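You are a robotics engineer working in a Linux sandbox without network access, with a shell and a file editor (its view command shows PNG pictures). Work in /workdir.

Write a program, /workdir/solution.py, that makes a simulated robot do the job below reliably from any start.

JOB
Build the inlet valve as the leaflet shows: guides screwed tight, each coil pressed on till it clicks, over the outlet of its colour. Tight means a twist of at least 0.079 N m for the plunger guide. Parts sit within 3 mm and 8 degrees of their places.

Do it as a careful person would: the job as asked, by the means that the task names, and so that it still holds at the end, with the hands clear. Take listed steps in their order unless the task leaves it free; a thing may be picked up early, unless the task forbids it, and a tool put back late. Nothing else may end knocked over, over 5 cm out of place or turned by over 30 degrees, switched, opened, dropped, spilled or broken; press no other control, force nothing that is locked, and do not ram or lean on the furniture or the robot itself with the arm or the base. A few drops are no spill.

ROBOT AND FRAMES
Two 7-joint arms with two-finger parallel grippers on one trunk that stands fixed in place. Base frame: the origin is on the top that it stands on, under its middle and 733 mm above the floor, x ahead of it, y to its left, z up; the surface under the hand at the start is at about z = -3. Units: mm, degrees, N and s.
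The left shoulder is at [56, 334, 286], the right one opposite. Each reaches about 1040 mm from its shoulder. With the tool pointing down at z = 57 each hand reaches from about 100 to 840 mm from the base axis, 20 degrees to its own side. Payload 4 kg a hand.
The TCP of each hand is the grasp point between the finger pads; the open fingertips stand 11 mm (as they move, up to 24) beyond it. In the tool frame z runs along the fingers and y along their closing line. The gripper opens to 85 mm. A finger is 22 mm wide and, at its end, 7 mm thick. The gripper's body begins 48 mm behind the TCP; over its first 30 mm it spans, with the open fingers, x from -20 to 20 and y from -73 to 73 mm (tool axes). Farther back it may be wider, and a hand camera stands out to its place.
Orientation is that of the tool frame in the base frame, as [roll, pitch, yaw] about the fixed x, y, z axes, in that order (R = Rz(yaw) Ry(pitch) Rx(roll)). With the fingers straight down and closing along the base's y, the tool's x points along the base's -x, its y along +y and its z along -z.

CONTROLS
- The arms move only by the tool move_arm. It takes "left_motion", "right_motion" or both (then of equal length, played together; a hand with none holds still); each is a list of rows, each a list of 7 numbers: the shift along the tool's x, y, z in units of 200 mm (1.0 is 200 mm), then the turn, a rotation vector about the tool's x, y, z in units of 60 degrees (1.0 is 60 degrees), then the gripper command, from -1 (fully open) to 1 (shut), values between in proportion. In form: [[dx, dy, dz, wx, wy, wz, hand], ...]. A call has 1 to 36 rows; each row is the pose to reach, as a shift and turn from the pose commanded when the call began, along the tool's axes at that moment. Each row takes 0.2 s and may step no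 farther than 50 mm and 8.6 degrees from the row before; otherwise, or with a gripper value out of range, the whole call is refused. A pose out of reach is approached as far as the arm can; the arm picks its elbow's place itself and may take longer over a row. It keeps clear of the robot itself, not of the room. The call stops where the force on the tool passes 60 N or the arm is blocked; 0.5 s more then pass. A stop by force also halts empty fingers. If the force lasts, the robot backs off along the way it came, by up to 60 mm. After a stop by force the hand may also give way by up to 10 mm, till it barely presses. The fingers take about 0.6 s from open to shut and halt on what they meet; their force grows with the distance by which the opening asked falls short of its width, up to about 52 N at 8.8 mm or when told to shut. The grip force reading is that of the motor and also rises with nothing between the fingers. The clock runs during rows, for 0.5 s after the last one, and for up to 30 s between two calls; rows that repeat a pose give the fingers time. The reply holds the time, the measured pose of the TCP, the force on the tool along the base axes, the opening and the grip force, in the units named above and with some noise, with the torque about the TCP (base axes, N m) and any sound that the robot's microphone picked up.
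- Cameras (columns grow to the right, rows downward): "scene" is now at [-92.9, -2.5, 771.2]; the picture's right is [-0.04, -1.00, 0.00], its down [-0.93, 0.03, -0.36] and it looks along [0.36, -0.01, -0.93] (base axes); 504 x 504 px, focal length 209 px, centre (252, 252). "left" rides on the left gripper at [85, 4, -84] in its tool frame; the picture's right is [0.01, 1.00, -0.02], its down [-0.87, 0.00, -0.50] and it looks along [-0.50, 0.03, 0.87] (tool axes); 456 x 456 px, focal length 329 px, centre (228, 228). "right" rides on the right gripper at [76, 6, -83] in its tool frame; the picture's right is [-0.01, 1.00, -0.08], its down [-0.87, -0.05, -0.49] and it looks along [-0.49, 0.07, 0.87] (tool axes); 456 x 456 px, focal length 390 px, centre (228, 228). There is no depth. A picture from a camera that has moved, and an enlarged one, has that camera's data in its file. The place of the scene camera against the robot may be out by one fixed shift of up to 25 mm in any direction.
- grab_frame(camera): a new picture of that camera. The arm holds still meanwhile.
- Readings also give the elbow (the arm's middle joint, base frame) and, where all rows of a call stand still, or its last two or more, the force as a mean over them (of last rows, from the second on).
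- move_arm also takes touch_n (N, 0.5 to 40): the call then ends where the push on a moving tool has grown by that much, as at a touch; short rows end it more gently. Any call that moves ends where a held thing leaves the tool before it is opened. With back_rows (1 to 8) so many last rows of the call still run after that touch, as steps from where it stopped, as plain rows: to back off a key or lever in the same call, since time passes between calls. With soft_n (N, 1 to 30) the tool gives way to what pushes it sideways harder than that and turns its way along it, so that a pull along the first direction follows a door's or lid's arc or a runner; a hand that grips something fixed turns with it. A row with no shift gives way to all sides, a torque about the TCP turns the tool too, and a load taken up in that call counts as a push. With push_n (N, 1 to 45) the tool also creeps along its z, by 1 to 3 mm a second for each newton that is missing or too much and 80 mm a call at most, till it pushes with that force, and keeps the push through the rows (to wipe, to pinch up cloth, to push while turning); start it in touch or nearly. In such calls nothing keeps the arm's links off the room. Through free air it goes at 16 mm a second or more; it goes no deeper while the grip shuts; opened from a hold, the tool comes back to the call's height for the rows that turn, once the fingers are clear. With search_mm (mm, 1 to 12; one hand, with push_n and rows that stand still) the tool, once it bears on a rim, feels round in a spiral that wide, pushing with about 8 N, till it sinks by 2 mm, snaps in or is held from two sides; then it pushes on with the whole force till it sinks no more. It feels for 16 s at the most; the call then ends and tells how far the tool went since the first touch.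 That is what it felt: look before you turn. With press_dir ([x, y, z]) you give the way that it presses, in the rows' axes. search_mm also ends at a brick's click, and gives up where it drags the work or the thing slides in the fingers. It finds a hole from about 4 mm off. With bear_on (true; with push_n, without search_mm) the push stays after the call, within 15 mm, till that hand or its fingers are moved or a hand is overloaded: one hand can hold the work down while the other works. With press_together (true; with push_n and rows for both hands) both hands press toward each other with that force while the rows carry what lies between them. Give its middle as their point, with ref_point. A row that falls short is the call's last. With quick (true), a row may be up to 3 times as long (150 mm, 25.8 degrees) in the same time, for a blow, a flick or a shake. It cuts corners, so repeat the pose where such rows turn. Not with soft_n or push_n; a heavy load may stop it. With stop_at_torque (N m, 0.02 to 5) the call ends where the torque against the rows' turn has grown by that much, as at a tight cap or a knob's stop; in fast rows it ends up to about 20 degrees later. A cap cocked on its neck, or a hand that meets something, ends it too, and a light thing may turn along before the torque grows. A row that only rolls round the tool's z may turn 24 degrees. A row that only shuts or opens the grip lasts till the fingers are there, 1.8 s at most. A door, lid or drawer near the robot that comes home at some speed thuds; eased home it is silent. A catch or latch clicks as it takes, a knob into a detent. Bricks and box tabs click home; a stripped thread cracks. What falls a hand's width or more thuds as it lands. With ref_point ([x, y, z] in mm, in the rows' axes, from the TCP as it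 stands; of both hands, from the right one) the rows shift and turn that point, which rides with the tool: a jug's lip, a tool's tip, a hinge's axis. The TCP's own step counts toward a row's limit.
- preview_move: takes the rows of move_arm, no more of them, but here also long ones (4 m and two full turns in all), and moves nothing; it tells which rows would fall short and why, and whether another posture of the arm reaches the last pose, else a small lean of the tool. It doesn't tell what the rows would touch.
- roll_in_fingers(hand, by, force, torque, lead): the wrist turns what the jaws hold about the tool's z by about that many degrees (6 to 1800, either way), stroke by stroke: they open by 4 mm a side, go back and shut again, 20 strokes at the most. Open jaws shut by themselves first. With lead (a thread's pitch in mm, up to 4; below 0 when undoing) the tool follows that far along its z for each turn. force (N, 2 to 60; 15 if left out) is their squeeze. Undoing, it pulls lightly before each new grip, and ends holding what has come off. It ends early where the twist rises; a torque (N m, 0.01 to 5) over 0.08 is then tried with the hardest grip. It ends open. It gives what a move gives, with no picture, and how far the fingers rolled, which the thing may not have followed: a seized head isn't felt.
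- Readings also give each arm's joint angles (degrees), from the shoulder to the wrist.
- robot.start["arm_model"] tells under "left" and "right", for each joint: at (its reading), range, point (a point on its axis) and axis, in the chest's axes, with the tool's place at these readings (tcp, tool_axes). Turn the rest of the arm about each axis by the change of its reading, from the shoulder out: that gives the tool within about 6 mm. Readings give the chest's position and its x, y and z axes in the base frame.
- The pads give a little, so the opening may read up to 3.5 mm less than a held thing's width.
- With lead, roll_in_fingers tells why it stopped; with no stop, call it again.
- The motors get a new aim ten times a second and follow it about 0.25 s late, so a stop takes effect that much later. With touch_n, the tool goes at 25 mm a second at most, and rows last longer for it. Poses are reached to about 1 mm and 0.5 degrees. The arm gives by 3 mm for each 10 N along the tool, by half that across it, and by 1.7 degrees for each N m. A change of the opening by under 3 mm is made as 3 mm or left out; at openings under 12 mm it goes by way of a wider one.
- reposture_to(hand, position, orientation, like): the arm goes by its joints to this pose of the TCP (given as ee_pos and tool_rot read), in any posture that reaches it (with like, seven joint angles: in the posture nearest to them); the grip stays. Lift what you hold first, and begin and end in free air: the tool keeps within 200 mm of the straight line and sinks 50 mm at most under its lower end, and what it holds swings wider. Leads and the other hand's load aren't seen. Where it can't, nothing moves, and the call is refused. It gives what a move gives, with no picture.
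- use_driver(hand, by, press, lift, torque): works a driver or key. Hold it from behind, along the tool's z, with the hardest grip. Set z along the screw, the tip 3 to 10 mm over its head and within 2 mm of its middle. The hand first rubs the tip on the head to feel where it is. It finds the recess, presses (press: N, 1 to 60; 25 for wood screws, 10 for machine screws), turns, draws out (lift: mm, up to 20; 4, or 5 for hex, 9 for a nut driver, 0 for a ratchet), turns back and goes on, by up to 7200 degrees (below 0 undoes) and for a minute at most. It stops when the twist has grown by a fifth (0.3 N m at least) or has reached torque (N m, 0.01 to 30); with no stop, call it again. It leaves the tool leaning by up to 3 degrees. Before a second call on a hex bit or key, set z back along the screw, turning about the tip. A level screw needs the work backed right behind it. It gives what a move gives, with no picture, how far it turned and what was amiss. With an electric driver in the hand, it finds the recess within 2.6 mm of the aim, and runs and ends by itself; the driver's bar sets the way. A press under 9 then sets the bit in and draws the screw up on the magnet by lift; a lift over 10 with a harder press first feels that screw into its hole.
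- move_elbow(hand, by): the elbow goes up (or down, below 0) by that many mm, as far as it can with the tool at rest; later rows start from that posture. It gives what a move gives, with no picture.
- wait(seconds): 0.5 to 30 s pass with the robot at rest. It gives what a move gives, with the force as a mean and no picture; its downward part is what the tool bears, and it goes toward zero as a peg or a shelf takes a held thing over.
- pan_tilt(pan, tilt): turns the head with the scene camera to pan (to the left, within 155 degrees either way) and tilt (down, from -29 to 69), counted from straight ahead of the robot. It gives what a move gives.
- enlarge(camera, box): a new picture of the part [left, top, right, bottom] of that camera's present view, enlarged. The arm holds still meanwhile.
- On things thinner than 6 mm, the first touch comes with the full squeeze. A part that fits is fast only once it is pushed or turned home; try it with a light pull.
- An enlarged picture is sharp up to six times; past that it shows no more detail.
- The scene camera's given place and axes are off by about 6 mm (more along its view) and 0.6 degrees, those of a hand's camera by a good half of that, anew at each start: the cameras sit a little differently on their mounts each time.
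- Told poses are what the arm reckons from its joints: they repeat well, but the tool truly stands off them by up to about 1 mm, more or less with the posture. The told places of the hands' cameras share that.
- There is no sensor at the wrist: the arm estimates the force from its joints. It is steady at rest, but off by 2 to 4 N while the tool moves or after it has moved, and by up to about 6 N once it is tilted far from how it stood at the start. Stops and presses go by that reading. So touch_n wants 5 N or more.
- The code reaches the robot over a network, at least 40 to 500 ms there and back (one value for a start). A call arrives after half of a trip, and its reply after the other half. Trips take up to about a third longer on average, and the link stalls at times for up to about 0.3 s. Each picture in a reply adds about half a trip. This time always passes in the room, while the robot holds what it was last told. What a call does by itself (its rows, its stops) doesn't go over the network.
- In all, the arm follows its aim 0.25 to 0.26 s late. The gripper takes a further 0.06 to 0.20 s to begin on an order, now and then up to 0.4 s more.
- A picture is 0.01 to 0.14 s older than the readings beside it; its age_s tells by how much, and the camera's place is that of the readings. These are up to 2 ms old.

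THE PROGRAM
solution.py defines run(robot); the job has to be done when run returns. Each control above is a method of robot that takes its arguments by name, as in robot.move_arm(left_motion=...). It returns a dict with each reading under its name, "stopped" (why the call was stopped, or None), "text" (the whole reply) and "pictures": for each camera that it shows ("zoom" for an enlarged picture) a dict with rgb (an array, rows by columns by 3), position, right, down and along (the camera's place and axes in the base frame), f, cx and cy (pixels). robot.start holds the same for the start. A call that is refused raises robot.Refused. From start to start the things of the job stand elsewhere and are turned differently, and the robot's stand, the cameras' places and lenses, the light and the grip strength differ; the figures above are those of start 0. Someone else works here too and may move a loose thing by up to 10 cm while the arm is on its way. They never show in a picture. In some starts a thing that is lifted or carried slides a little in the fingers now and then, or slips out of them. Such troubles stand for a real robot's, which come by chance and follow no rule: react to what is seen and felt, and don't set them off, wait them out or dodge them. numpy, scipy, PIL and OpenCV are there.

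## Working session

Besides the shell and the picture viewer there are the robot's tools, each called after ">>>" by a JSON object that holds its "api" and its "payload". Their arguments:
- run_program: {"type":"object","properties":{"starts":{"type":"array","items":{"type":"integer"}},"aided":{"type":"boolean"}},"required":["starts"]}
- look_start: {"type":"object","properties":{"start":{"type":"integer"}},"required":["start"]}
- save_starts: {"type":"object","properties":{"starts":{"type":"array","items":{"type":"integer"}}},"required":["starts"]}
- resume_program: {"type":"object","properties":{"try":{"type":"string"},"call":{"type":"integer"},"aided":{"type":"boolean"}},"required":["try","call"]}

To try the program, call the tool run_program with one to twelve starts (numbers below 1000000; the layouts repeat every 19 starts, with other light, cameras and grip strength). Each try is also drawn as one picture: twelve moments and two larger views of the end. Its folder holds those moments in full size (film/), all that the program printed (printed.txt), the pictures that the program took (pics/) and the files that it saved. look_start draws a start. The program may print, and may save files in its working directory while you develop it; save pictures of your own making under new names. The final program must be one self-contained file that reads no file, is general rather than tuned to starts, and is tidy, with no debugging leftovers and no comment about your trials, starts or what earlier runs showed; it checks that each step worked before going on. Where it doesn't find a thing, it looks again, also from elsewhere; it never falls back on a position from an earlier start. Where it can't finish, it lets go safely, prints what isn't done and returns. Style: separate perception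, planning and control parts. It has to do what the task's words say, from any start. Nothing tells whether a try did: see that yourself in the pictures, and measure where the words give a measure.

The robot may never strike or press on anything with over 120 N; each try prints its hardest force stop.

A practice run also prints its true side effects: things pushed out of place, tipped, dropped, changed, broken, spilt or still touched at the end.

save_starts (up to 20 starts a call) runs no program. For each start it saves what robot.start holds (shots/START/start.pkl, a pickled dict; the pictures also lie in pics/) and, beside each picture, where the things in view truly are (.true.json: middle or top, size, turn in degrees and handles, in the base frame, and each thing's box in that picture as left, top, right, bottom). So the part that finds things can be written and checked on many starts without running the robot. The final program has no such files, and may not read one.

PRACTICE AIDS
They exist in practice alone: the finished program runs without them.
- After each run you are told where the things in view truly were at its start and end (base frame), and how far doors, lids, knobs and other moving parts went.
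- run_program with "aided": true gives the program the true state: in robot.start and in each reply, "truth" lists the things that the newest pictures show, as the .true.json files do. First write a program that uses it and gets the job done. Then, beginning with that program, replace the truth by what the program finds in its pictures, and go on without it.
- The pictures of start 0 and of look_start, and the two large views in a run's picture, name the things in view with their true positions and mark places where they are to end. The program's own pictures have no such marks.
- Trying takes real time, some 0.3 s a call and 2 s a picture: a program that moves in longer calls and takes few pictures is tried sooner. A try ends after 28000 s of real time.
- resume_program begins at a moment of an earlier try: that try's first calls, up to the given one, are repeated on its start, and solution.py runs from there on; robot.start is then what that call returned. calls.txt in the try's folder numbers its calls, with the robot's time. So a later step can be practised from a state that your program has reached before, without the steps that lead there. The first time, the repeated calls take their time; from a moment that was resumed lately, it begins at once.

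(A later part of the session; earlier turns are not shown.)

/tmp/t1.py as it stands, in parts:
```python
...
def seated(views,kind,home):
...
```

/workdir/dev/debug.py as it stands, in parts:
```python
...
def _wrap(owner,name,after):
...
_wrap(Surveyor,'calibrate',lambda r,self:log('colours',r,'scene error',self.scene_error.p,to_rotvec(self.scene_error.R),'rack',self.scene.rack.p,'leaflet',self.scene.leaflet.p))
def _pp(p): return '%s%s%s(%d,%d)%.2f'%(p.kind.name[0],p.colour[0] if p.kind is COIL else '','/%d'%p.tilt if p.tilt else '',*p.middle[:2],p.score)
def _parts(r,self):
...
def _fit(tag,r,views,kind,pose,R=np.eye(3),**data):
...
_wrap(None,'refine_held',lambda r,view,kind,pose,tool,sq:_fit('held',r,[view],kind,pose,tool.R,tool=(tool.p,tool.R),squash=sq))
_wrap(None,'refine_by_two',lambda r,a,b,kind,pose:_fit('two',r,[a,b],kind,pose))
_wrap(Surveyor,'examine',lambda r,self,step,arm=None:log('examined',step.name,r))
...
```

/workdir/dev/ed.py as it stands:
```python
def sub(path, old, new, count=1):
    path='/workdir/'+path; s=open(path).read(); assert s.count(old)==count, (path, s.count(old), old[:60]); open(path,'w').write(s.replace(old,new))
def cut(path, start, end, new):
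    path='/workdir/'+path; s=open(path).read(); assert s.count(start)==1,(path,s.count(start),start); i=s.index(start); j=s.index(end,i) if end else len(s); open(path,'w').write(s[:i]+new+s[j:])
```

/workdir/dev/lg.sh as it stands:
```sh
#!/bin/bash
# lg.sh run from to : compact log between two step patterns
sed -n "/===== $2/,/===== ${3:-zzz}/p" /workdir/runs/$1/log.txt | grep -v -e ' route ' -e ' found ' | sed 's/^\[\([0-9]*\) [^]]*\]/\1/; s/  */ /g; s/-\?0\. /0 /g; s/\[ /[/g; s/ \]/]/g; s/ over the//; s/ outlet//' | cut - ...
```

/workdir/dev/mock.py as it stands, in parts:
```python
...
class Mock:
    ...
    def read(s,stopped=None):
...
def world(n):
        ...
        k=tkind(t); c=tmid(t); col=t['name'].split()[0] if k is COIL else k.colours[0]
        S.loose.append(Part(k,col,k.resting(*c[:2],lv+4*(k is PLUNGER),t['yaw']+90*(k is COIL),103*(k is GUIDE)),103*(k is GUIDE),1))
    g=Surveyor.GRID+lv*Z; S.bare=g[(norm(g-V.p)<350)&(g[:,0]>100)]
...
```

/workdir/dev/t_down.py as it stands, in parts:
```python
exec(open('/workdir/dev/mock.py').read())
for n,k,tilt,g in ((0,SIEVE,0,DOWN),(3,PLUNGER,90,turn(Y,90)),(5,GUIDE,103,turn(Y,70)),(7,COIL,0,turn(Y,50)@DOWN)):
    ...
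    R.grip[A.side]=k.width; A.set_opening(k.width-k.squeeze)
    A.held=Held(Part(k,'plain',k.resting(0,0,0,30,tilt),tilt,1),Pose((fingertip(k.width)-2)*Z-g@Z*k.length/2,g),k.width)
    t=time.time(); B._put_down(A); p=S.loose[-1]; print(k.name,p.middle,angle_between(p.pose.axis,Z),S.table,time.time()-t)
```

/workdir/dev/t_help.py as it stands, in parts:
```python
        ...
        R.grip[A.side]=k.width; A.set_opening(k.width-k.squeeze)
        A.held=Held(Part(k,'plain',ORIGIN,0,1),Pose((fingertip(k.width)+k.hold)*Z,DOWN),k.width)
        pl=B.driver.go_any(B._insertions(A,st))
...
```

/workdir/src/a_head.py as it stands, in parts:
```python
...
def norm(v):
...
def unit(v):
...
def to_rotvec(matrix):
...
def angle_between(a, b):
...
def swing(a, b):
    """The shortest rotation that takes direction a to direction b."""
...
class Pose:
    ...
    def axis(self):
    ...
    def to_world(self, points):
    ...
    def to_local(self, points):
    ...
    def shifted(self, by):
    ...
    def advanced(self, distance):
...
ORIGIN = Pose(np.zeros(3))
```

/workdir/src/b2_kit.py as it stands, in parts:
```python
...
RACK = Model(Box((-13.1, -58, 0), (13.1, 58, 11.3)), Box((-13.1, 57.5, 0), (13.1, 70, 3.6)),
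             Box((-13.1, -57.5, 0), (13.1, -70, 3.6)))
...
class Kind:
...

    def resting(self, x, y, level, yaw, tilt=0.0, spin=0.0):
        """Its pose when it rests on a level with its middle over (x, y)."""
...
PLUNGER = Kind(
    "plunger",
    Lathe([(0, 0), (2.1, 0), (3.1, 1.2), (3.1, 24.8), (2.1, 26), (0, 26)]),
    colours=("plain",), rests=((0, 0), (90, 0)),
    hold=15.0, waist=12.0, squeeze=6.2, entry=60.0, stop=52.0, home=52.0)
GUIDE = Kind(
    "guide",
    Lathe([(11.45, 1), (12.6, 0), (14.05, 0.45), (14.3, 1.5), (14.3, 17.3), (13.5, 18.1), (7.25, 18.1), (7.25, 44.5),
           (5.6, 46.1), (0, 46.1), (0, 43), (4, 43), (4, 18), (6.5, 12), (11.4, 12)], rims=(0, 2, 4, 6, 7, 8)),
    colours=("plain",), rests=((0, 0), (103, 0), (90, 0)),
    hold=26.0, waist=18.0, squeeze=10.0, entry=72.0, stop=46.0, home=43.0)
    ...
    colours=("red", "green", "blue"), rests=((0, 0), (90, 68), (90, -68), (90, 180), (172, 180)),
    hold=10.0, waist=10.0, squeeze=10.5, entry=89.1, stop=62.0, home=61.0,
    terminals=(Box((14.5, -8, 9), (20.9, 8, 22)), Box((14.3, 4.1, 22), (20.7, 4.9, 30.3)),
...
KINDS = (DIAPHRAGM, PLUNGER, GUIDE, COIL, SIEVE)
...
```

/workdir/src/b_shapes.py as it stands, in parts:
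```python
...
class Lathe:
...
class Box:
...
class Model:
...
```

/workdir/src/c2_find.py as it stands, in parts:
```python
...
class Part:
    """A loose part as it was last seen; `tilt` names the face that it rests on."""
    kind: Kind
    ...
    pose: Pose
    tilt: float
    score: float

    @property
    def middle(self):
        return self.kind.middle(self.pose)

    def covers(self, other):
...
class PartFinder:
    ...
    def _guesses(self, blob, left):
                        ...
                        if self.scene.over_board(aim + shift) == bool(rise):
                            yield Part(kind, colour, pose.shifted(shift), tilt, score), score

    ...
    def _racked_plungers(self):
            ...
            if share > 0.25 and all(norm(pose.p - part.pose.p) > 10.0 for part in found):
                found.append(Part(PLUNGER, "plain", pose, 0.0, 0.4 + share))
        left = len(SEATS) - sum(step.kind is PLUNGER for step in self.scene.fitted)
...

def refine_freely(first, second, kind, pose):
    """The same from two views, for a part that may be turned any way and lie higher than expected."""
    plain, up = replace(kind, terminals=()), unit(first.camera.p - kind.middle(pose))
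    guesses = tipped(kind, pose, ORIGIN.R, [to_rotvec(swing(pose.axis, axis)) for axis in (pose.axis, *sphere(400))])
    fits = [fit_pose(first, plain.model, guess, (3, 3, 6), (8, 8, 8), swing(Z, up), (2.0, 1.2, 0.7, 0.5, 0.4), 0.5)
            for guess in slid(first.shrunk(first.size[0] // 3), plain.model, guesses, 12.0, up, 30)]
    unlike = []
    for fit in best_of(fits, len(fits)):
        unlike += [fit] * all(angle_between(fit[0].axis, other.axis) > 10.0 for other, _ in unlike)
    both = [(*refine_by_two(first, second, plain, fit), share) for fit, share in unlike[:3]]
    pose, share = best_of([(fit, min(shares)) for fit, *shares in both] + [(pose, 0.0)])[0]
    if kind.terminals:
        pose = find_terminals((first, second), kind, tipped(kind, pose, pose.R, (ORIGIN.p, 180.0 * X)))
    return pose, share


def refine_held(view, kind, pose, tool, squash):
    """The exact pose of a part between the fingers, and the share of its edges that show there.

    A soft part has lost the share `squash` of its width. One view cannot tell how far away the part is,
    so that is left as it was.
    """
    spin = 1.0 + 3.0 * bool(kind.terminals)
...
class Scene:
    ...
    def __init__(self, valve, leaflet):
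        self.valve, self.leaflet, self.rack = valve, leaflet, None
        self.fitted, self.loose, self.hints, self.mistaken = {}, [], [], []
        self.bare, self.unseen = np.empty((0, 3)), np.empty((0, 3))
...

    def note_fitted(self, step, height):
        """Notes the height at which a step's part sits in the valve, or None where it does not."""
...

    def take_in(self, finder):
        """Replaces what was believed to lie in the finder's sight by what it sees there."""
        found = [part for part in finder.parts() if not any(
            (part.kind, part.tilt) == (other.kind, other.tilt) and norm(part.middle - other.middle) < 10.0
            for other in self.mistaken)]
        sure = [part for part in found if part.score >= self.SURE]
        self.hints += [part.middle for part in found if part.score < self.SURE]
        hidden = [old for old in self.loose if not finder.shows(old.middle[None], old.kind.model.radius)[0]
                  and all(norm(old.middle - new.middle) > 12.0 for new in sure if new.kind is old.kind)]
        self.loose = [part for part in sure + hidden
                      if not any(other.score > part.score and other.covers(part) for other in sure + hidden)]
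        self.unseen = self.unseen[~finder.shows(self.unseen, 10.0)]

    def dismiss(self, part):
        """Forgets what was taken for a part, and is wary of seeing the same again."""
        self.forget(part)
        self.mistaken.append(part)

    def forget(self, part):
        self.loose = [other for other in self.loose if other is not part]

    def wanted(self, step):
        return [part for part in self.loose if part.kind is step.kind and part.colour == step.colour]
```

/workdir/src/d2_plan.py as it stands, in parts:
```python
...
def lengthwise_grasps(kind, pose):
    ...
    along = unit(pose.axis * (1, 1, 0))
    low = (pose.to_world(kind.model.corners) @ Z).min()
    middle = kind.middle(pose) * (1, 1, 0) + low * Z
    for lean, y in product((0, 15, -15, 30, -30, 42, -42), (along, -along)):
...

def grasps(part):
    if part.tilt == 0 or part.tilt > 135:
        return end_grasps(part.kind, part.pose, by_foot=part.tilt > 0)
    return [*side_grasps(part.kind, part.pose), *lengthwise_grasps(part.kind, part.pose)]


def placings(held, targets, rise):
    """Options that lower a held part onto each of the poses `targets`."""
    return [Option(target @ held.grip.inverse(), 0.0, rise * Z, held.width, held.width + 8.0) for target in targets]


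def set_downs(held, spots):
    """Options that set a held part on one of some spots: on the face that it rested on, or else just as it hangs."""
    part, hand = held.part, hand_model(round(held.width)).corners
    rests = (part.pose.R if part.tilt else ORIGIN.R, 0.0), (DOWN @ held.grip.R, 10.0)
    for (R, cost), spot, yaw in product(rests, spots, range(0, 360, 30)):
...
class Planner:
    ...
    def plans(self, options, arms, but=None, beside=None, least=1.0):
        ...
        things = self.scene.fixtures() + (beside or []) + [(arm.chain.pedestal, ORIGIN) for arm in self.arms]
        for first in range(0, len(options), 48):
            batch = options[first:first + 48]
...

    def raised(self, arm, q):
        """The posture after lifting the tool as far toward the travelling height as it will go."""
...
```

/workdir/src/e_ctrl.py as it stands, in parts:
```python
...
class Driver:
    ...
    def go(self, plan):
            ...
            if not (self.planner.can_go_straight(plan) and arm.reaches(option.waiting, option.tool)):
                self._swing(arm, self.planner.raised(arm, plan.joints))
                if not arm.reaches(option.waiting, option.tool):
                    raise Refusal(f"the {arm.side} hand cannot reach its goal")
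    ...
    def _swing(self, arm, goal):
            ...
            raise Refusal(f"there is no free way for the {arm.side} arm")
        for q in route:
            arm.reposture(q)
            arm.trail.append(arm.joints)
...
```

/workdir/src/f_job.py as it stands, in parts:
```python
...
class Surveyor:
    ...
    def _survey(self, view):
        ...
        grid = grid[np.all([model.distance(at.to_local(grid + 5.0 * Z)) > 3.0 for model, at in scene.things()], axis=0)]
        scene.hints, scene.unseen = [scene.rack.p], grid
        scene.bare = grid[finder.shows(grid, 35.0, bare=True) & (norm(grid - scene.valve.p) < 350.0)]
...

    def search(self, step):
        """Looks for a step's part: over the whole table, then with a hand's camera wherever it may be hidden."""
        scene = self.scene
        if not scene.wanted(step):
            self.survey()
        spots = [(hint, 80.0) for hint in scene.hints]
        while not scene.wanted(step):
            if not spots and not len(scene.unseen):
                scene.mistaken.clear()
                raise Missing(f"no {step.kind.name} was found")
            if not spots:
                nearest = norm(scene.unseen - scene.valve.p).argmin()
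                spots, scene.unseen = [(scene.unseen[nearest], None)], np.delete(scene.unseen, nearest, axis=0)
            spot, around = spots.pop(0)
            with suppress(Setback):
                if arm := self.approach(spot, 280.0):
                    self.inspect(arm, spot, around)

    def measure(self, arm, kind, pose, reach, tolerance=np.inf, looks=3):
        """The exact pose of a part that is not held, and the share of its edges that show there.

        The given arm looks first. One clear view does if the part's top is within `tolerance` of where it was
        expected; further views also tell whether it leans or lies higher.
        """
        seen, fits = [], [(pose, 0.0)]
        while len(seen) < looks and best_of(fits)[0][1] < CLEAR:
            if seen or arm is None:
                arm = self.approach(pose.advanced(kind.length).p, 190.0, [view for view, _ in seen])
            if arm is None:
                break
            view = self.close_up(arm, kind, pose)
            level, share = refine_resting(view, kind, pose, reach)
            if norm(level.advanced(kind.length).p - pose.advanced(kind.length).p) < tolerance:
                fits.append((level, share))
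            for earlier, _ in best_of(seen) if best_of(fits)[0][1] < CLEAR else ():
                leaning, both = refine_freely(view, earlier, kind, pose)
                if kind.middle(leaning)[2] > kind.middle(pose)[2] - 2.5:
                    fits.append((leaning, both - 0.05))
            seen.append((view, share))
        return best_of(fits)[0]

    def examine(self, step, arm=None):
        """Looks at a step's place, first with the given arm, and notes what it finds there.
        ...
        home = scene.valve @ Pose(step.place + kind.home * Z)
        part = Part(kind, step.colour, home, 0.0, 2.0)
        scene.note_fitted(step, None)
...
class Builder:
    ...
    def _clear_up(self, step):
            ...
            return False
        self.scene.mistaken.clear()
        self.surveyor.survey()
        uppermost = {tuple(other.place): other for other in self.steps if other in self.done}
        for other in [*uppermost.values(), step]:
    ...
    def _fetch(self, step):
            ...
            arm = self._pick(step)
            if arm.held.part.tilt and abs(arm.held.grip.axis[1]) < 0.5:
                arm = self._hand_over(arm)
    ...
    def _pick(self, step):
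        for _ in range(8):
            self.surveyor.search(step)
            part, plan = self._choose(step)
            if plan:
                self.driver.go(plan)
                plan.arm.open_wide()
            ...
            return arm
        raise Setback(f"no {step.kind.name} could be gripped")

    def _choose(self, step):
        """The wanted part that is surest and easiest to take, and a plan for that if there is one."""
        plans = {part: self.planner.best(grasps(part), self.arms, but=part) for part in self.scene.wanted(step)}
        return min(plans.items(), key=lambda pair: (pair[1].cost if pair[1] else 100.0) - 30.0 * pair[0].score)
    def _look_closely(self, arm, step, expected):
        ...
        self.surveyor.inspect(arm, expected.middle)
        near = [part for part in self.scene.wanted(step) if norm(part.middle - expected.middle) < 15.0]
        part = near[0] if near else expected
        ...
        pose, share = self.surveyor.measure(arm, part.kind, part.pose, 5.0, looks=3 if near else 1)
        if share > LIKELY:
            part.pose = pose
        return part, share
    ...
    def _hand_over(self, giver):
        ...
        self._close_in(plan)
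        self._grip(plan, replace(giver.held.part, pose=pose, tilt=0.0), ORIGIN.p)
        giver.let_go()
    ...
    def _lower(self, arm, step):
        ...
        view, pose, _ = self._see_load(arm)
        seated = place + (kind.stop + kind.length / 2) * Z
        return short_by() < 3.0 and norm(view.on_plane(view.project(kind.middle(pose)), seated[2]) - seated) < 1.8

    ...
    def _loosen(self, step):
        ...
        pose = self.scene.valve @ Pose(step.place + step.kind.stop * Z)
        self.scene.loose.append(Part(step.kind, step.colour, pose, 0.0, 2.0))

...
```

```bash
cd /workdir; cat > /tmp/e7.py <<'EOF'
exec(open('dev/ed.py').read())
F='src/c2_find.py'; J='src/f_job.py'; P='src/d2_plan.py'; E='src/e_ctrl.py'
sub(F,'''as it was last seen; `tilt` names the face that it rests on."""''','''as it was last seen, with a score near 1 where that was sure."""''')
sub(F,'''    tilt: float
    score: float
''','''    score: float

    @property
    def tilt(self):
        return angle_between(self.pose.axis, Z)
''')
sub(F,"pose.shifted(shift), tilt, score), score","pose.shifted(shift), score), score")
sub(F,'"plain", pose, 0.0, 0.4 + share','"plain", pose, 0.4 + share')
cut(F,'def refine_freely(first','def refine_held(','''def refine_freely(first, second, kind, pose):
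    """The same from two views, for a part that may be turned any way and lie higher than expected."""
    def doubt(fit):
        return 0.04 + 0.1 * min(angle_between(fit.axis, pose.axis) / 45.0, 1.0)

    plain, up = replace(kind, terminals=()), unit(first.camera.p - kind.middle(pose))
    guesses = tipped(kind, pose, ORIGIN.R, [to_rotvec(swing(pose.axis, axis)) for axis in sphere(400)])
    fits = [fit_pose(first, plain.model, guess, (3, 3, 6), (8, 8, 8), swing(Z, up), (2.0, 1.2, 0.7, 0.5, 0.4), 0.5)
            for guess in slid(first.shrunk(first.size[0] // 3), plain.model, guesses, 12.0, up, 30)]
    unlike = [fit_pose(first, plain.model, pose, (2, 2, 0), (3, 3, 3), **FINE)]
    for fit in best_of(fits, len(fits)):
        if all(angle_between(fit[0].axis, other.axis) > 10.0 for other, _ in unlike[1:]):
            unlike.append(fit)
    both = [(*refine_by_two(first, second, plain, fit), share) for fit, share in unlike[:4]]
    best, share = best_of((fit, min(shares) - doubt(fit)) for fit, *shares in both)[0]
    ways_up = tipped(kind, best, best.R, (ORIGIN.p, 180.0 * X))
    if kind is PLUNGER:
        return max(ways_up, key=lambda way: way.axis[2]), share
    return find_terminals((first, second), kind, ways_up) if kind.terminals else best, share


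''')
cut(F,'    def take_in(self, finder):','    def dismiss(','''    def take_in(self, finder):
        """Replaces what was believed to lie in the finder's sight by what it sees there."""
        def out_of_sight(part):
            return not finder.shows(part.middle[None], part.kind.model.radius)[0]

        found = finder.parts()
        for part, other in product(found, self.mistaken):
            part.score -= 0.3 * (part.colour == other.colour and norm(part.middle - other.middle) < 10.0)
        sure = [part for part in found if part.score >= self.SURE]
        known = sure + [old for old in filter(out_of_sight, self.loose)
                        if all(norm(old.middle - new.middle) > 12.0 for new in sure if new.kind is old.kind)]
        self.loose = [part for part in known
                      if not any(other.score > part.score and other.covers(part) for other in known)]
        self.doubtful = [*filter(out_of_sight, self.doubtful), *(part for part in found if 0.35 < part.score < self.SURE)]
        self.unseen = self.unseen[~finder.shows(self.unseen, 10.0)]

    def leads(self, step):
        """Yields where a step's part may yet be, the likeliest first: a spot, and what was half seen there or None."""
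        def far_fetched(part):
            return norm(part.middle - self.last_fall) - 800.0 * (part.score - 0.35) - 150.0 * (part.kind is step.kind)

        leads = [(far_fetched(part), part.middle, part) for part in self.doubtful if part.colour == step.colour]
        leads += [(norm(spot - self.last_fall) + 100.0, spot, None) for spot in self.unseen]
        for _, spot, part in sorted(leads, key=lambda lead: lead[0]):
            if part or (norm(self.unseen - spot) < 1.0).any():
                yield spot, part

''')
sub(F,"self.fitted, self.loose, self.hints, self.mistaken = {}, [], [], []","self.fitted, self.loose, self.doubtful, self.mistaken = {}, [], [], []\n        self.last_fall = valve.p")
sub(J,"scene.hints, scene.unseen = [scene.rack.p], grid","scene.unseen = grid")
cut(J,'    def search(self, step):','    def examine(','''    def search(self, step):
        """Yields the parts that may be a step's, again and again, looking ever more thoroughly as they prove false."""
        for _ in self._looks(step):
            yield from islice(iter(lambda: self.scene.wanted(step), []), 6)
        self.scene.mistaken.clear()

    def _looks(self, step):
        """Pauses after each look: over the whole table, and with a hand's camera wherever the part may be hidden."""
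        yield
        for patience in (6, 50):
            self.survey()
            yield
            if step.kind is PLUNGER:
                yield self._visit(self.scene.rack.p, 80.0)
            for spot, part in islice(self.scene.leads(step), patience):
                self._visit(spot, 80.0 if part else None)
                self.scene.suppose(step, spot)
                yield

    def _visit(self, spot, around):
        with suppress(Setback):
            if arm := self.approach(spot, 280.0):
                self.inspect(arm, spot, around)

    def measure(self, arm, kind, pose, reach, tolerance=np.inf, least=0.0):
        """The exact pose of a part that is not held, and the share of its edges that show there.

        The given arm looks first. One clear view does if the part's top is within `tolerance` of where it was
        expected. Else, if it shows the share `least` at least, further views tell how the part lies.
        """
        seen, fits = [], [(pose, 0.0)]
        while len(seen) < 3 and best_of(fits)[0][1] < CLEAR and (not seen or seen[0][1] >= least):
            if seen or arm is None:
                arm = self.approach(pose.advanced(kind.length).p, 190.0, [view for view, _ in seen])
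            if arm is None:
                break
            view = self.close_up(arm, kind, pose)
            level, share = refine_resting(view, kind, pose, reach)
            if norm(level.advanced(kind.length).p - pose.advanced(kind.length).p) < tolerance:
                fits.append((level, share))
            if seen and best_of(fits)[0][1] < CLEAR:
                turned, both = refine_freely(view, best_of(seen)[0][0], kind, level)
                if kind.lowest(turned) > kind.lowest(pose) - 3.0:
                    fits.append((turned, both))
            seen.append((view, share))
        return best_of(fits)[0]

''')
sub(F,'''    def dismiss(self''','''    def suppose(self, step, spot):
        """Takes something that was half seen near a spot for a step's part, unless a surer one is known there."""
        near = [(part, part.score) for part in self.wanted(step) + self.doubtful
                if part.colour == step.colour and norm(part.middle - spot) < 25.0]
        for part, score in best_of(near):
            if score < self.SURE:
                pose = part.pose.shifted(part.middle - step.kind.middle(part.pose))
                part = Part(step.kind, step.colour, pose.shifted((part.kind.lowest(part.pose) - step.kind.lowest(pose)) * Z), score)
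                self.loose.append(part)
            return part
        return None

    def dismiss(self''')
sub('src/b2_kit.py','''    def resting(self''','''    def lowest(self, pose):
        return pose.to_world(self.model.corners)[:, 2].min()

    def resting(self''')
sub('src/b2_kit.py',"hold=10.0, waist=10.0","hold=10.0, waist=7.5")
sub(J,"Part(kind, step.colour, home, 0.0, 2.0)","Part(kind, step.colour, home, 2.0)")
sub(J,"Part(step.kind, step.colour, pose, 0.0, 2.0)","Part(step.kind, step.colour, pose, 2.0)")
sub(J,"pose=pose, tilt=0.0)","pose=pose)")
sub(J,'''        self.scene.mistaken.clear()
        self.surveyor.survey()
''','''        self.scene.last_fall = falls[0]
        self.scene.mistaken.clear()
        self.surveyor.survey()
''')
sub(J,"if arm.held.part.tilt and abs(arm.held.grip.axis[1]) < 0.5:","if angle_between(arm.held.grip.axis, -Z) > 47.0 and abs(arm.held.grip.axis[1]) < 0.5:")
cut(J,'        for _ in range(8):\n            self.surveyor.search','            if plan:\n','''        for wanted in self.surveyor.search(step):
            part, plan = self._choose(wanted)
''')
sub(J,'''raise Setback(f"no {step.kind.name} could be gripped")''','''raise Missing(f"no {step.kind.name} was found that could be gripped")''')
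sub(J,"def _choose(self, step):","def _choose(self, wanted):")
sub(J,"but=part) for part in self.scene.wanted(step)}","but=part) for part in wanted}")
cut(J,'        near = [part for part in self.scene.wanted(step) if norm(part.middle - expected','        if share > LIKELY:\n            part.pose = pose','''        part = self.scene.suppose(step, expected.middle)
        stands_out = part is not None and not self.scene.over_rack(part.middle)
        if part is None:
            self.scene.loose.append(part := expected)
        pose, share = self.surveyor.measure(arm, part.kind, part.pose, 5.0, least=0.0 if stands_out else FAINT)
''')
sub(F,'''    def note_fitted(''','''    def over_rack(self, point):
        return RACK.distance(self.rack.to_local(point) * (1, 1, 0) + Z) < 0.0

    def note_fitted(''')
cut(P,'def grasps(part):','def placings(','''def grasps(part):
    kind, pose, tilt = part.kind, part.pose, part.tilt
    if tilt < 65.0 or tilt > 125.0:
        yield from end_grasps(kind, pose, by_foot=tilt > 90.0)
    if 30.0 < tilt < 150.0:
        yield from side_grasps(kind, pose)
    if 70.0 < tilt < 110.0:
        yield from lengthwise_grasps(kind, pose)


''')
sub(P,'''    low = (pose.to_world(kind.model.corners) @ Z).min()
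    middle = kind.middle(pose) * (1, 1, 0) + low * Z''','''    middle = kind.middle(pose) * (1, 1, 0) + kind.lowest(pose) * Z''')
sub(P,"(part.pose.R if part.tilt else ORIGIN.R, 0.0)","(ORIGIN.R if angle_between(held.grip.axis, -Z) < 50.0 else part.pose.R, 0.0)")
sub(P,"on the face that it rested on, or else just as it hangs","upright or as it lay, or else just as it hangs")
sub(P,'''        for first in range(0, len(options), 48):''','''        if but and but.kind.terminals:
            things.append((Model(*but.kind.terminals), but.pose))
        for first in range(0, len(options), 48):''')
sub(P,'''    def raised(self, arm, q):''','''    def low_route(self, plan):
        """Postures by which the arm can swing right to a plan's waiting pose with room to spare, or none."""
        ends = plan.arm, plan.arm.joints, plan.joints
        return [] if self._tightness(*ends) else self._legs(*ends)

    def raised(self, arm, q):''')
sub(E,'''                self._swing(arm, self.planner.raised(arm, plan.joints))
''','''                if route := self.planner.low_route(plan):
                    self._follow(arm, route)
                else:
                    self._swing(arm, self.planner.raised(arm, plan.joints))
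''')
sub(E,'''        for q in route:
            arm.reposture(q)''','''        self._follow(arm, route)

    def _follow(self, arm, route):
        for q in route:
            arm.reposture(q)''')
sub(J,'''        seated = place + (kind.stop + kind.length / 2) * Z
        return short_by() < 3.0 and norm(view.on_plane(view.project(kind.middle(pose)), seated[2]) - seated) < 1.8''','''        seated = place + np.outer(kind.stop + kind.length / 2 - np.array([0.0, 1.5, 3.0]), Z)
        misses = norm(view.on_plane(view.project(kind.middle(pose)), seated[:, 2:]) - seated)
        return short_by() < 3.0 and misses.min() < 1.8''')
for f,a,b in (('dev/mock.py',",103*(k is GUIDE),1))",",1))"),('dev/t_help.py',"ORIGIN,0,1)","ORIGIN,1)"),('dev/t_down.py',"30,tilt),tilt,1)","30,tilt),1)")): sub(f,a,b)
sub('dev/debug.py',"'/%d'%p.tilt if p.tilt else ''","'/%d'%p.tilt if p.tilt>5 else ''")
sub('dev/debug.py',"_wrap(None,'refine_by_two',lambda r,a,b,kind,pose:_fit('two',r,[a,b],kind,pose))","_wrap(None,'refine_by_two',lambda r,a,b,kind,pose:kind in KINDS and _fit('two',r,[a,b],kind,pose))\n_wrap(None,'refine_freely',lambda r,a,b,kind,pose:_fit('free',r,[b,a],kind,pose))")
EOF
python3 /tmp/e7.py; python3 dev/build.py; python3 dev/t_down.py; timeout 500 python3 dev/t_grasp.py 12 17 18 13 14 16
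```

```text
2363 lines
undefined {'refusal', 'setback'} unused set() long 12
sieve [270.  45.   7.] 0.0 -3.0 0.2729315757751465
plunger [456.5   33.74  -0.9 ] 90.00000000000001 -4.0 0.2965507507324219
guide [280.83  26.24   5.15] 110.00000000000001 -9.0 0.2819840908050537
coil [409.98 143.62  10.51] 50.0 -9.0 0.5219409465789795
12 | p(306,343) l 2.1/3.8 gap 5.7 1.0s | c(130,-276) l 7.8/11.0 gap 6.2 1.1s | g(181,22) r 2.8/6.2 gap 2.5 0.8s
17 | g(367,63) l 2.8/5.4 gap 3.3 0.4s | c(157,-327) r 10.7/12.2 gap 19.2 1.4s
18 | c(156,-317) l 11.5/14.6 gap 6.2 1.3s
13 | s(93,239) r 2.1/3.6 gap 7.9 0.4s
14 | d(375,96) l 2.6/6.2 gap 1.7 1.7s | g(102,244) r 1.4/4.4 gap 8.0 0.2s | c(270,-404) r 2.1/3.7 gap 40.0 0.2s
16 | g(306,155) r 3.6/7.7 gap 3.8 1.5s | c(112,-243) l 2.1/3.9 gap 13.5 0.1s | d(273,97) r 0.8/4.5 gap 1.6 0.6s
```

```bash
cd /workdir; cat > /tmp/e8.py <<'EOF'
exec(open('dev/ed.py').read())
F='src/c2_find.py'
cut(F,'        for part, score in best_of(near):','    def dismiss(self','''        part = best_of(near)[0][0] if near else None
        if part in self.doubtful:
            self.doubtful.remove(part)
            pose = part.pose.shifted(part.middle - step.kind.middle(part.pose))
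            rise = part.kind.lowest(part.pose) - step.kind.lowest(pose)
            self.loose.append(part := replace(part, kind=step.kind, pose=pose.shifted(rise * Z)))
        return part

''')
sub(F,'"""Takes something that was half seen near a spot for a step\'s part, unless a surer one is known there."""','"""The part near a spot that may be a step\'s, or None. Something only half seen is taken for it, too."""')
EOF
python3 /tmp/e8.py; python3 dev/build.py
```

```text
2363 lines
undefined {'setback', 'refusal'} unused set() long 11
```

>>> {"api": "run_program", "payload": {"starts": [12,16,17,18,7,19], "aided": true}}

```text
start 12: the program ran to its end; ended at 1411 s after 654 calls; force stops 0; side effects: none; picture: runs/036_start12/film.png
truly, at the start (base frame, mm): steel plunger middle [294.0, 237.0, 13.0], turned -99.0 degrees; inlet sieve middle [180.0, 177.0, 6.0], turned 81.0 degrees; plunger guide middle [58.0, 172.0, 8.0], turned 163.0 degrees; red valve coil middle [230.0, -136.0, 9.0], turned 168.0 degrees; plunger guide middle [370.0, 310.0, 8.0], turned 141.0 degrees; blue valve coil middle [130.0, -279.0, 9.0], turned 169.0 degrees; plunger guide middle [181.0, 22.0, 8.0], turned 64.0 degrees; green valve coil middle [320.0, -104.0, 9.0], turned 75.0 degrees; inlet valve leaflet middle [557.0, -122.0, 129.0], turned -92.0 degrees
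truly, at the end (base frame, mm): inlet sieve middle [321.0, 41.0, 53.0], turned 72.0 degrees; plunger guide middle [273.0, 101.0, 62.0], turned 159.0 degrees; red valve coil middle [276.0, 100.0, 70.0], turned -98.0 degrees; plunger guide middle [266.0, 49.0, 62.0], turned 174.0 degrees; blue valve coil middle [269.0, 49.0, 70.0], turned -98.0 degrees; plunger guide middle [258.0, -2.0, 62.0], turned 129.0 degrees; green valve coil middle [261.0, -3.0, 70.0], turned -98.0 degrees
coil over the red outlet: the coil is no longer where it was seen
The valve is built.
real 1129 s

start 16: the program ran to its end; ended at 1225 s after 573 calls; force stops 0; side effects: none; picture: runs/036_start16/film.png
truly, at the start (base frame, mm): valve diaphragm middle [466.0, -59.0, 3.0], turned 23.0 degrees; inlet sieve middle [465.0, -8.0, 6.0], turned 169.0 degrees; plunger guide middle [470.0, 217.0, 8.0], turned 126.0 degrees; red valve coil middle [243.0, -143.0, 9.0], turned -142.0 degrees; plunger guide middle [370.0, 279.0, 8.0], turned 155.0 degrees; blue valve coil middle [532.0, -20.0, 9.0], turned 122.0 degrees; plunger guide middle [306.0, 155.0, 8.0], turned 166.0 degrees; green valve coil middle [114.0, -241.0, 9.0], turned -29.0 degrees; inlet valve leaflet middle [662.0, 93.0, 129.0], turned -83.0 degrees
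truly, at the end (base frame, mm): inlet sieve middle [406.0, 33.0, 53.0], turned 173.0 degrees; plunger guide middle [350.0, 28.0, 62.0], turned -173.0 degrees; red valve coil middle [349.0, 81.0, 70.0], turned -85.0 degrees; plunger guide middle [346.0, 80.0, 62.0], turned -173.0 degrees; blue valve coil middle [353.0, 29.0, 70.0], turned -85.0 degrees; plunger guide middle [354.0, -23.0, 62.0], turned 74.0 degrees; green valve coil middle [357.0, -23.0, 70.0], turned -86.0 degrees
The valve is built.
real 932 s

start 17: the program ran to its end; ended at 1369 s after 641 calls; force stops 0; side effects: none; picture: runs/036_start17/film.png
truly, at the start (base frame, mm): valve diaphragm middle [394.0, 310.0, 7.0], turned -117.0 degrees; inlet sieve middle [389.0, -203.0, 10.0], turned 74.0 degrees; plunger guide middle [367.0, 63.0, 12.0], turned -112.0 degrees; red valve coil middle [160.0, -330.0, 13.0], turned -133.0 degrees; plunger guide middle [341.0, -99.0, 12.0], turned -92.0 degrees; blue valve coil middle [267.0, -144.0, 13.0], turned 174.0 degrees; plunger guide middle [40.0, 131.0, 12.0], turned -73.0 degrees; green valve coil middle [239.0, -84.0, 13.0], turned -114.0 degrees; inlet valve leaflet middle [562.0, 115.0, 132.0], turned -102.0 degrees
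truly, at the end (base frame, mm): inlet sieve middle [321.0, 56.0, 57.0], turned 118.0 degrees; red valve coil middle [269.0, 109.0, 74.0], turned -91.0 degrees; plunger guide middle [266.0, 109.0, 66.0], turned -117.0 degrees; blue valve coil middle [268.0, 56.0, 74.0], turned -92.0 degrees; plunger guide middle [265.0, 57.0, 66.0], turned 107.0 degrees; green valve coil middle [267.0, 5.0, 74.0], turned -90.0 degrees
The valve is built.
real 1059 s

start 18: the program ran to its end; ended at 1064 s after 554 calls; force stops 0; side effects: none; picture: runs/036_start18/film.png
truly, at the start (base frame, mm): valve diaphragm middle [503.0, 238.0, -1.0], turned -30.0 degrees; steel plunger middle [327.0, 247.0, 9.0], turned -95.0 degrees; valve diaphragm middle [424.0, -119.0, -1.0], turned 19.0 degrees; steel plunger middle [324.0, 184.0, 9.0], turned -82.0 degrees; inlet sieve middle [237.0, 95.0, 2.0], turned 94.0 degrees; plunger guide middle [201.0, 306.0, 4.0], turned 152.0 degrees; red valve coil middle [257.0, -132.0, 5.0], turned -174.0 degrees; plunger guide middle [321.0, 366.0, 4.0], turned -3.0 degrees; blue valve coil middle [222.0, -238.0, 5.0], turned -175.0 degrees; plunger guide middle [394.0, -185.0, 4.0], turned -47.0 degrees; green valve coil middle [156.0, -314.0, 5.0], turned 0.0 degrees; inlet valve leaflet middle [628.0, 18.0, 125.0], turned -99.0 degrees
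truly, at the end (base frame, mm): inlet sieve middle [361.0, 7.0, 49.0], turned 58.0 degrees; plunger guide middle [300.0, -39.0, 58.0], turned 101.0 degrees; red valve coil middle [313.0, 64.0, 66.0], turned -96.0 degrees; plunger guide middle [305.0, 13.0, 58.0], turned 147.0 degrees; blue valve coil middle [308.0, 13.0, 66.0], turned -96.0 degrees; plunger guide middle [310.0, 65.0, 58.0], turned 118.0 degrees; green valve coil middle [303.0, -39.0, 66.0], turned -95.0 degrees
The valve is built.
real 853 s

start 7: the program ran to its end; ended at 1187 s after 583 calls; force stops 0; side effects: none; picture: runs/036_start7/film.png
truly, at the start (base frame, mm): valve diaphragm middle [357.0, 167.0, -2.0], turned -75.0 degrees; valve diaphragm middle [358.0, 1.0, -2.0], turned 68.0 degrees; inlet sieve middle [219.0, -232.0, 1.0], turned 150.0 degrees; plunger guide middle [400.0, 250.0, 3.0], turned 41.0 degrees; red valve coil middle [327.0, -263.0, 4.0], turned -84.0 degrees; plunger guide middle [219.0, 235.0, 3.0], turned 59.0 degrees; blue valve coil middle [191.0, 285.0, 4.0], turned -138.0 degrees; plunger guide middle [374.0, -66.0, 3.0], turned -173.0 degrees; green valve coil middle [281.0, -123.0, 4.0], turned -144.0 degrees; inlet valve leaflet middle [558.0, 48.0, 123.0], turned -101.0 degrees
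truly, at the end (base frame, mm): inlet sieve middle [302.0, 19.0, 48.0], turned 139.0 degrees; plunger guide middle [247.0, 30.0, 57.0], turned -160.0 degrees; red valve coil middle [260.0, 80.0, 65.0], turned -101.0 degrees; plunger guide middle [257.0, 81.0, 57.0], turned -114.0 degrees; blue valve coil middle [250.0, 29.0, 65.0], turned -101.0 degrees; plunger guide middle [237.0, -21.0, 57.0], turned 81.0 degrees; green valve coil middle [240.0, -22.0, 65.0], turned -101.0 degrees
diaphragm over the red outlet: the grip on the diaphragm failed
The valve is built.
real 979 s

start 19: the program ran to its end; ended at 1060 s after 565 calls; force stops 1, the hardest at 61 N; side effects: none; picture: runs/036_start19/film.png
truly, at the start (base frame, mm): valve diaphragm middle [306.0, 3.0, 4.0], turned -71.0 degrees; steel plunger middle [391.0, 269.0, 14.0], turned -92.0 degrees; valve diaphragm middle [309.0, 77.0, 4.0], turned 160.0 degrees; steel plunger middle [390.0, 224.0, 14.0], turned -92.0 degrees; valve diaphragm middle [396.0, -134.0, 4.0], turned 44.0 degrees; steel plunger middle [389.0, 179.0, 14.0], turned -92.0 degrees; inlet sieve middle [184.0, -342.0, 7.0], turned -42.0 degrees; plunger guide middle [472.0, 163.0, 9.0], turned 116.0 degrees; red valve coil middle [206.0, -181.0, 10.0], turned -19.0 degrees; plunger guide middle [471.0, 398.0, 9.0], turned 136.0 degrees; blue valve coil middle [278.0, -85.0, 10.0], turned -53.0 degrees; plunger guide middle [548.0, 244.0, 9.0], turned 128.0 degrees; green valve coil middle [508.0, -16.0, 10.0], turned -87.0 degrees; inlet valve leaflet middle [688.0, -100.0, 129.0], turned -98.0 degrees
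truly, at the end (base frame, mm): inlet sieve middle [438.0, -13.0, 54.0], turned -44.0 degrees; plunger guide middle [384.0, 41.0, 63.0], turned 122.0 degrees; red valve coil middle [387.0, 41.0, 71.0], turned -91.0 degrees; plunger guide middle [383.0, -11.0, 63.0], turned -133.0 degrees; blue valve coil middle [386.0, -11.0, 71.0], turned -92.0 degrees; plunger guide middle [381.0, -63.0, 63.0], turned 179.0 degrees; green valve coil middle [384.0, -63.0, 71.0], turned -92.0 degrees
The valve is built.
real 842 s
```

```bash
cd /workdir; python3 dev/st.py 036 | grep -v "route\|rest plun 0.[0-3]" | cut -c1-170 | head -50; W=200 bash dev/lg.sh 036_start7 "diaphragm over the red" "diaphragm over the b" | head -14; grep -h -B1 -A3 "snap\|passe" runs/036_start19/log.txt | grep "move_arm" | cut -c1-230
```

```text
## 036_start12
322 held guid 0.45 d [0. 0.5 0. ] rot [-0. 1.8 0. ] ERR [2.3 -0.5 -0. ] tilt 51/48 d063_held
328 two guid 0.62 d [0.3 0. -0.4] rot [-1.3 0.2 -0.3] ERR [-0.2 1.4 1.5] tilt 51/49 d064_two
344 held guid 0.38 d [0.9 -0.3 0. ] rot [-0.2 -0.7 -0. ] ERR [1. 0.3 -1.7] tilt 1/1 d065_held
386 two guid 0.72 d [0.3 3.2 -0.1] rot [0.4 0. 0.1] ERR [0.2 3.2 -0.4] tilt 50/50 d072_two
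432 REFUSED reposture_to was refused: it found no way there; nothing moved
438 held guid 0.61 d [-0.9 -0.6 0. ] rot [-0. 1. 0.3] ERR [2.3 -0.1 0.6] tilt 50/49 d081_held
444 two guid 0.61 d [0.2 -0.3 0.5] rot [-0.5 0.1 -0.1] ERR [0.2 1.5 2. ] tilt 50/50 d082_two
459 held guid 0.41 d [1. -0.5 0. ] rot [-0. -0.9 0. ] ERR [1.7 0.4 -2.1] tilt 1/1 d083_held
475 move_arm l {'push_n': 8.0, 'search_mm': 2.5} [257.6, -1.9, 95.1] F [-1.7, -0.3, -0.6] o 14.0 stopped in row 5 (left hand): it sank and bears again, or
491 last coil 0.05 d [1.6 -0.2 0. ] rot [0.6 3. -161.4] ERR [58.4 -26.1 0.1] tilt 0/1 d089_last
491 !!!!! coil over the red outlet: the coil is no longer where it was seen
497 rest coil 0.06 d [-4.1 -0.2 -0. ] rot [-0.1 -0. 5.2] ERR [68. -34.1 0.1] tilt 0/1 d091_rest
534 move_arm l [273.4, 100.6, 110.7] F [-1.1, 0.5, 1.0] o 18.4 stopped in row 5 (left hand): the held thing left the tool; the commanded pose is now the m
617 move_arm l [257.9, -1.7, 115.0] F [0.4, 0.6, 1.3] o 18.4 stopped in row 6 (left hand): the held thing left the tool; the commanded pose is now the mea
## 036_start16
232 held plun 0.44 d [-0.8 -0.4 -0. ] rot [-0. 0.1 -0. ] ERR [-1. 0.3 0.4] tilt 1/0 d043_held
291 held guid 0.68 d [0.2 -0.4 0. ] rot [-0. 0.5 0.1] ERR [-1.3 -0.6 -1. ] tilt 50/50 d058_held
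330 last guid 0.78 d [0.3 -0. 0. ] rot [0.1 0. 0. ] ERR [1.1 -1.2 0.6] tilt 103/103 d064_last
345 two guid 0.64 d [-0. -1.8 -0.2] rot [-0.1 -0.1 -0.1] ERR [0.5 -2.4 0.4] tilt 50/50 d066_two
360 held guid 0.44 d [0.8 0. 0. ] rot [-0.1 -0.4 -0. ] ERR [1.1 -0.8 -0.9] tilt 0/0 d067_held
388 held guid 0.67 d [-2.8 0.3 -0. ] rot [0. -1.6 -0.2] ERR [-2.4 -0.1 1.2] tilt 50/52 d072_held
409 held guid 0.69 d [-1.2 -0.4 0. ] rot [-0.5 -0. 0. ] ERR [-1.4 1.1 0.6] tilt 1/1 d074_held
496 rest coil 0.64 d [-0.3 -0.2 0. ] rot [-0.5 -0.1 0.6] ERR [-1.2 -1.6 0.5] tilt 0/1 d087_rest
501 last coil 0.66 d [0.3 0. -0. ] rot [0. -0. 0.2] ERR [-0.9 -1.5 0.5] tilt 0/1 d088_last
554 last siev 0.82 d [-0.4 -0.1 0. ] rot [0. 0.1 0. ] ERR [-0.7 -1.5 0.5] tilt 0/1 d094_last
## 036_start17
199 held plun 0.38 d [0. 0.7 -0. ] rot [-0. 0.2 0. ] ERR [0.3 0.3 0.3] tilt 2/0 d034_held
294 rest guid 0.77 d [-0.3 0.2 -0. ] rot [0.3 0. -1.9] ERR [0.9 -1.5 -0.6] tilt 103/103 d060_rest
299 last guid 0.74 d [-0. 0. -0.] rot [0.1 -0. 0. ] ERR [0.9 -1.5 -0.6] tilt 103/103 d061_last
309 held guid 0.74 d [-0.4 0.1 0. ] rot [0. -0.8 0.8] ERR [1.9 -0.5 -1.6] tilt 49/49 d062_held
391 move_arm l {'push_n': 8.0, 'search_mm': 2.5} [264.9, 56.4, 95.8] F [-3.0, -5.3, 9.2] o 14.4 {'the left tool went since the first touch': [0.1, 0.8, -3
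452 rest coil 0.52 d [-5. 4.9 -0. ] rot [-0.4 1.6 -4. ] ERR [1.6 -4.3 1.4] tilt 0/171 d082_rest
462 rest coil 0.18 d [-4.3 5.5 0. ] rot [5.4 -8.3 67. ] ERR [2.3 -3.7 1.4] tilt 0/171 d083_rest
465 rest coil 0.24 d [0.7 6.7 -0. ] rot [-0.5 -0.3 0.6] ERR [7.3 -2.5 1.4] tilt 0/173 d085_rest
474 last coil 0.50 d [-2.1 1.5 -0.1] rot [-1. -1.3 1.3] ERR [-4.5 1.5 -2.6] tilt 0/1 d087_last
## 036_start18
364 move_arm r {'push_n': 8.0, 'search_mm': 2.5} [304.7, 12.7, 88.1] F [-1.1, -0.2, 0.1] o 14.0 stopped in row 5 (right hand): it sank and bears again, or
482 last coil 0.65 d [-0.1 1.4 -0. ] rot [-0.1 0.1 0.2] ERR [0.7 2.8 0.2] tilt 0/0 d086_last
## 036_start19
110 held diap 0.63 d [-0.7 -1. -0. ] rot [-0. 0.5 -0.2] ERR [-1.5 0.5 0.8] tilt 0/0 d019_held
222 held plun 0.41 d [-0.6 0.5 -0.5] rot [0.9 10.2 -0.8] ERR [-1.1 0.3 -0.2] tilt 1/10 d042_held
228 two plun 0.51 d [-0.2 0.1 -0.2] rot [1.3 0.3 0.2] ERR [-0.3 -0.9 0. ] tilt 0/10 d043_two
237 held plun 0.43 d [-0.1 0.1 -0. ] rot [-0. -0. 0.] ERR [-0.5 0.1 -0. ] tilt 9/0 d044_held
461 move_arm l {'push_n': 8.0, 'search_mm': 2.5} [383.2, 40.9, 91.8] F [-1.2, 1.7, 0.0] o 29.9 stopped in row 5 (left hand): it sank and bears again, or i
532 move_arm l [382.2, -63.6, 108.4] F [-0.1, 1.9, 3.1] o 15.5 stopped in row 4 (left hand): the force on the tool passed its limit at 61 N (the readings 
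555 held siev 0.59 d [-0.1 1.3 0. ] rot [-0. 0.8 0.1] ERR [1.6 0.6 -0.6] tilt 0/1 d096_held
## 036_start7
105 !!!!! diaphragm over the red outlet: the grip on the diaphragm failed
111 rest diap 0.08 d [3.1 2.9 0. ] rot [0. 0. -0.] ERR [-60.8 -49.2 -0.4] tilt 0/0 d020_rest
92 ===== diaphragm red
92 go right [359. 1. 23.] tilt 0 yaw -30 cost 0.0/0.1 open 25.6 q [48 30 0 101 0 49 102]
96 rest diap 0.91 d [-0.2 0.2 0] rot [0 0 0.] ERR [0.2 -0.3 -0.4] tilt 0/0 d017_rest
96 go right [358. 1. 23.] tilt 0 yaw -30 cost 0.0/0.0 open 25.6 q [48 30 0 101 0 49 102]
101 last diap 0.88 d [0 0.2 0] rot [0 0 0.] ERR [0.1 -0.2 -0.4] tilt 0/0 d018_last
104 let go o 4.0 at [114.88 -6.68 0]
105 !!!!! diaphragm red: the grip on the diaphragm failed 
106 ===== diaphragm red
106 go right [358. 1. 23.] tilt 0 yaw -30 cost 0.0/0.0 open 25.6 q [48 30 0 101 0 49 102]
111 rest diap 0.08 d [3.1 2.9 0] rot [0 0 -0.] ERR [-60.8 -49.2 -0.4] tilt 0/0 d020_rest
111 go right [421. 53. 23.] tilt 0 yaw -45 cost 0.0/0.1 open 25.6 q [46 39 0 84 0 57 88]
115 rest diap 0.89 d [0 -0.4 0] rot [0 0.1 0] ERR [-0.6 -0.3 -0.4] tilt 0/0 d022_rest
115 go right [421. 53. 23.] tilt 0 yaw -45 cost 0.0/0.1 open 25.6 q [46 39 0 84 0 57 89]
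120 last diap 0.85 d [0.2 0.3 0] rot [0 0 -0.] ERR [-0.4 -0.1 -0.4] tilt 0/0 d023_last
[460 894s/694]   move_arm l  [383.1, 41.1, 117.0] F [-0.2, 0.6, -0.8] o 29.9 touch  []
[461 897s/697]   move_arm l {'push_n': 8.0, 'search_mm': 2.5} [383.2, 40.9, 91.8] F [-1.2, 1.7, 0.0] o 29.9 stopped in row 5 (left hand): it sank and bears again, or is held from two sides; the commanded pose is now the measured o
[488 939s/737]   move_arm l  [382.5, -11.3, 91.6] F [-1.6, 0.5, -1.3] o 29.9 touch {'heard': 'snap'} []
[521 988s/784]   move_arm l  [381.5, -63.4, 108.4] F [-1.0, 1.3, 0.8] o 18.0 touch {'heard': 'snap'} []
[532 1008s/802]   move_arm l  [382.2, -63.6, 108.4] F [-0.1, 1.9, 3.1] o 15.5 stopped in row 4 (left hand): the force on the tool passed its limit at 61 N (the readings are from after the stop); the commanded pose is now the measu
```

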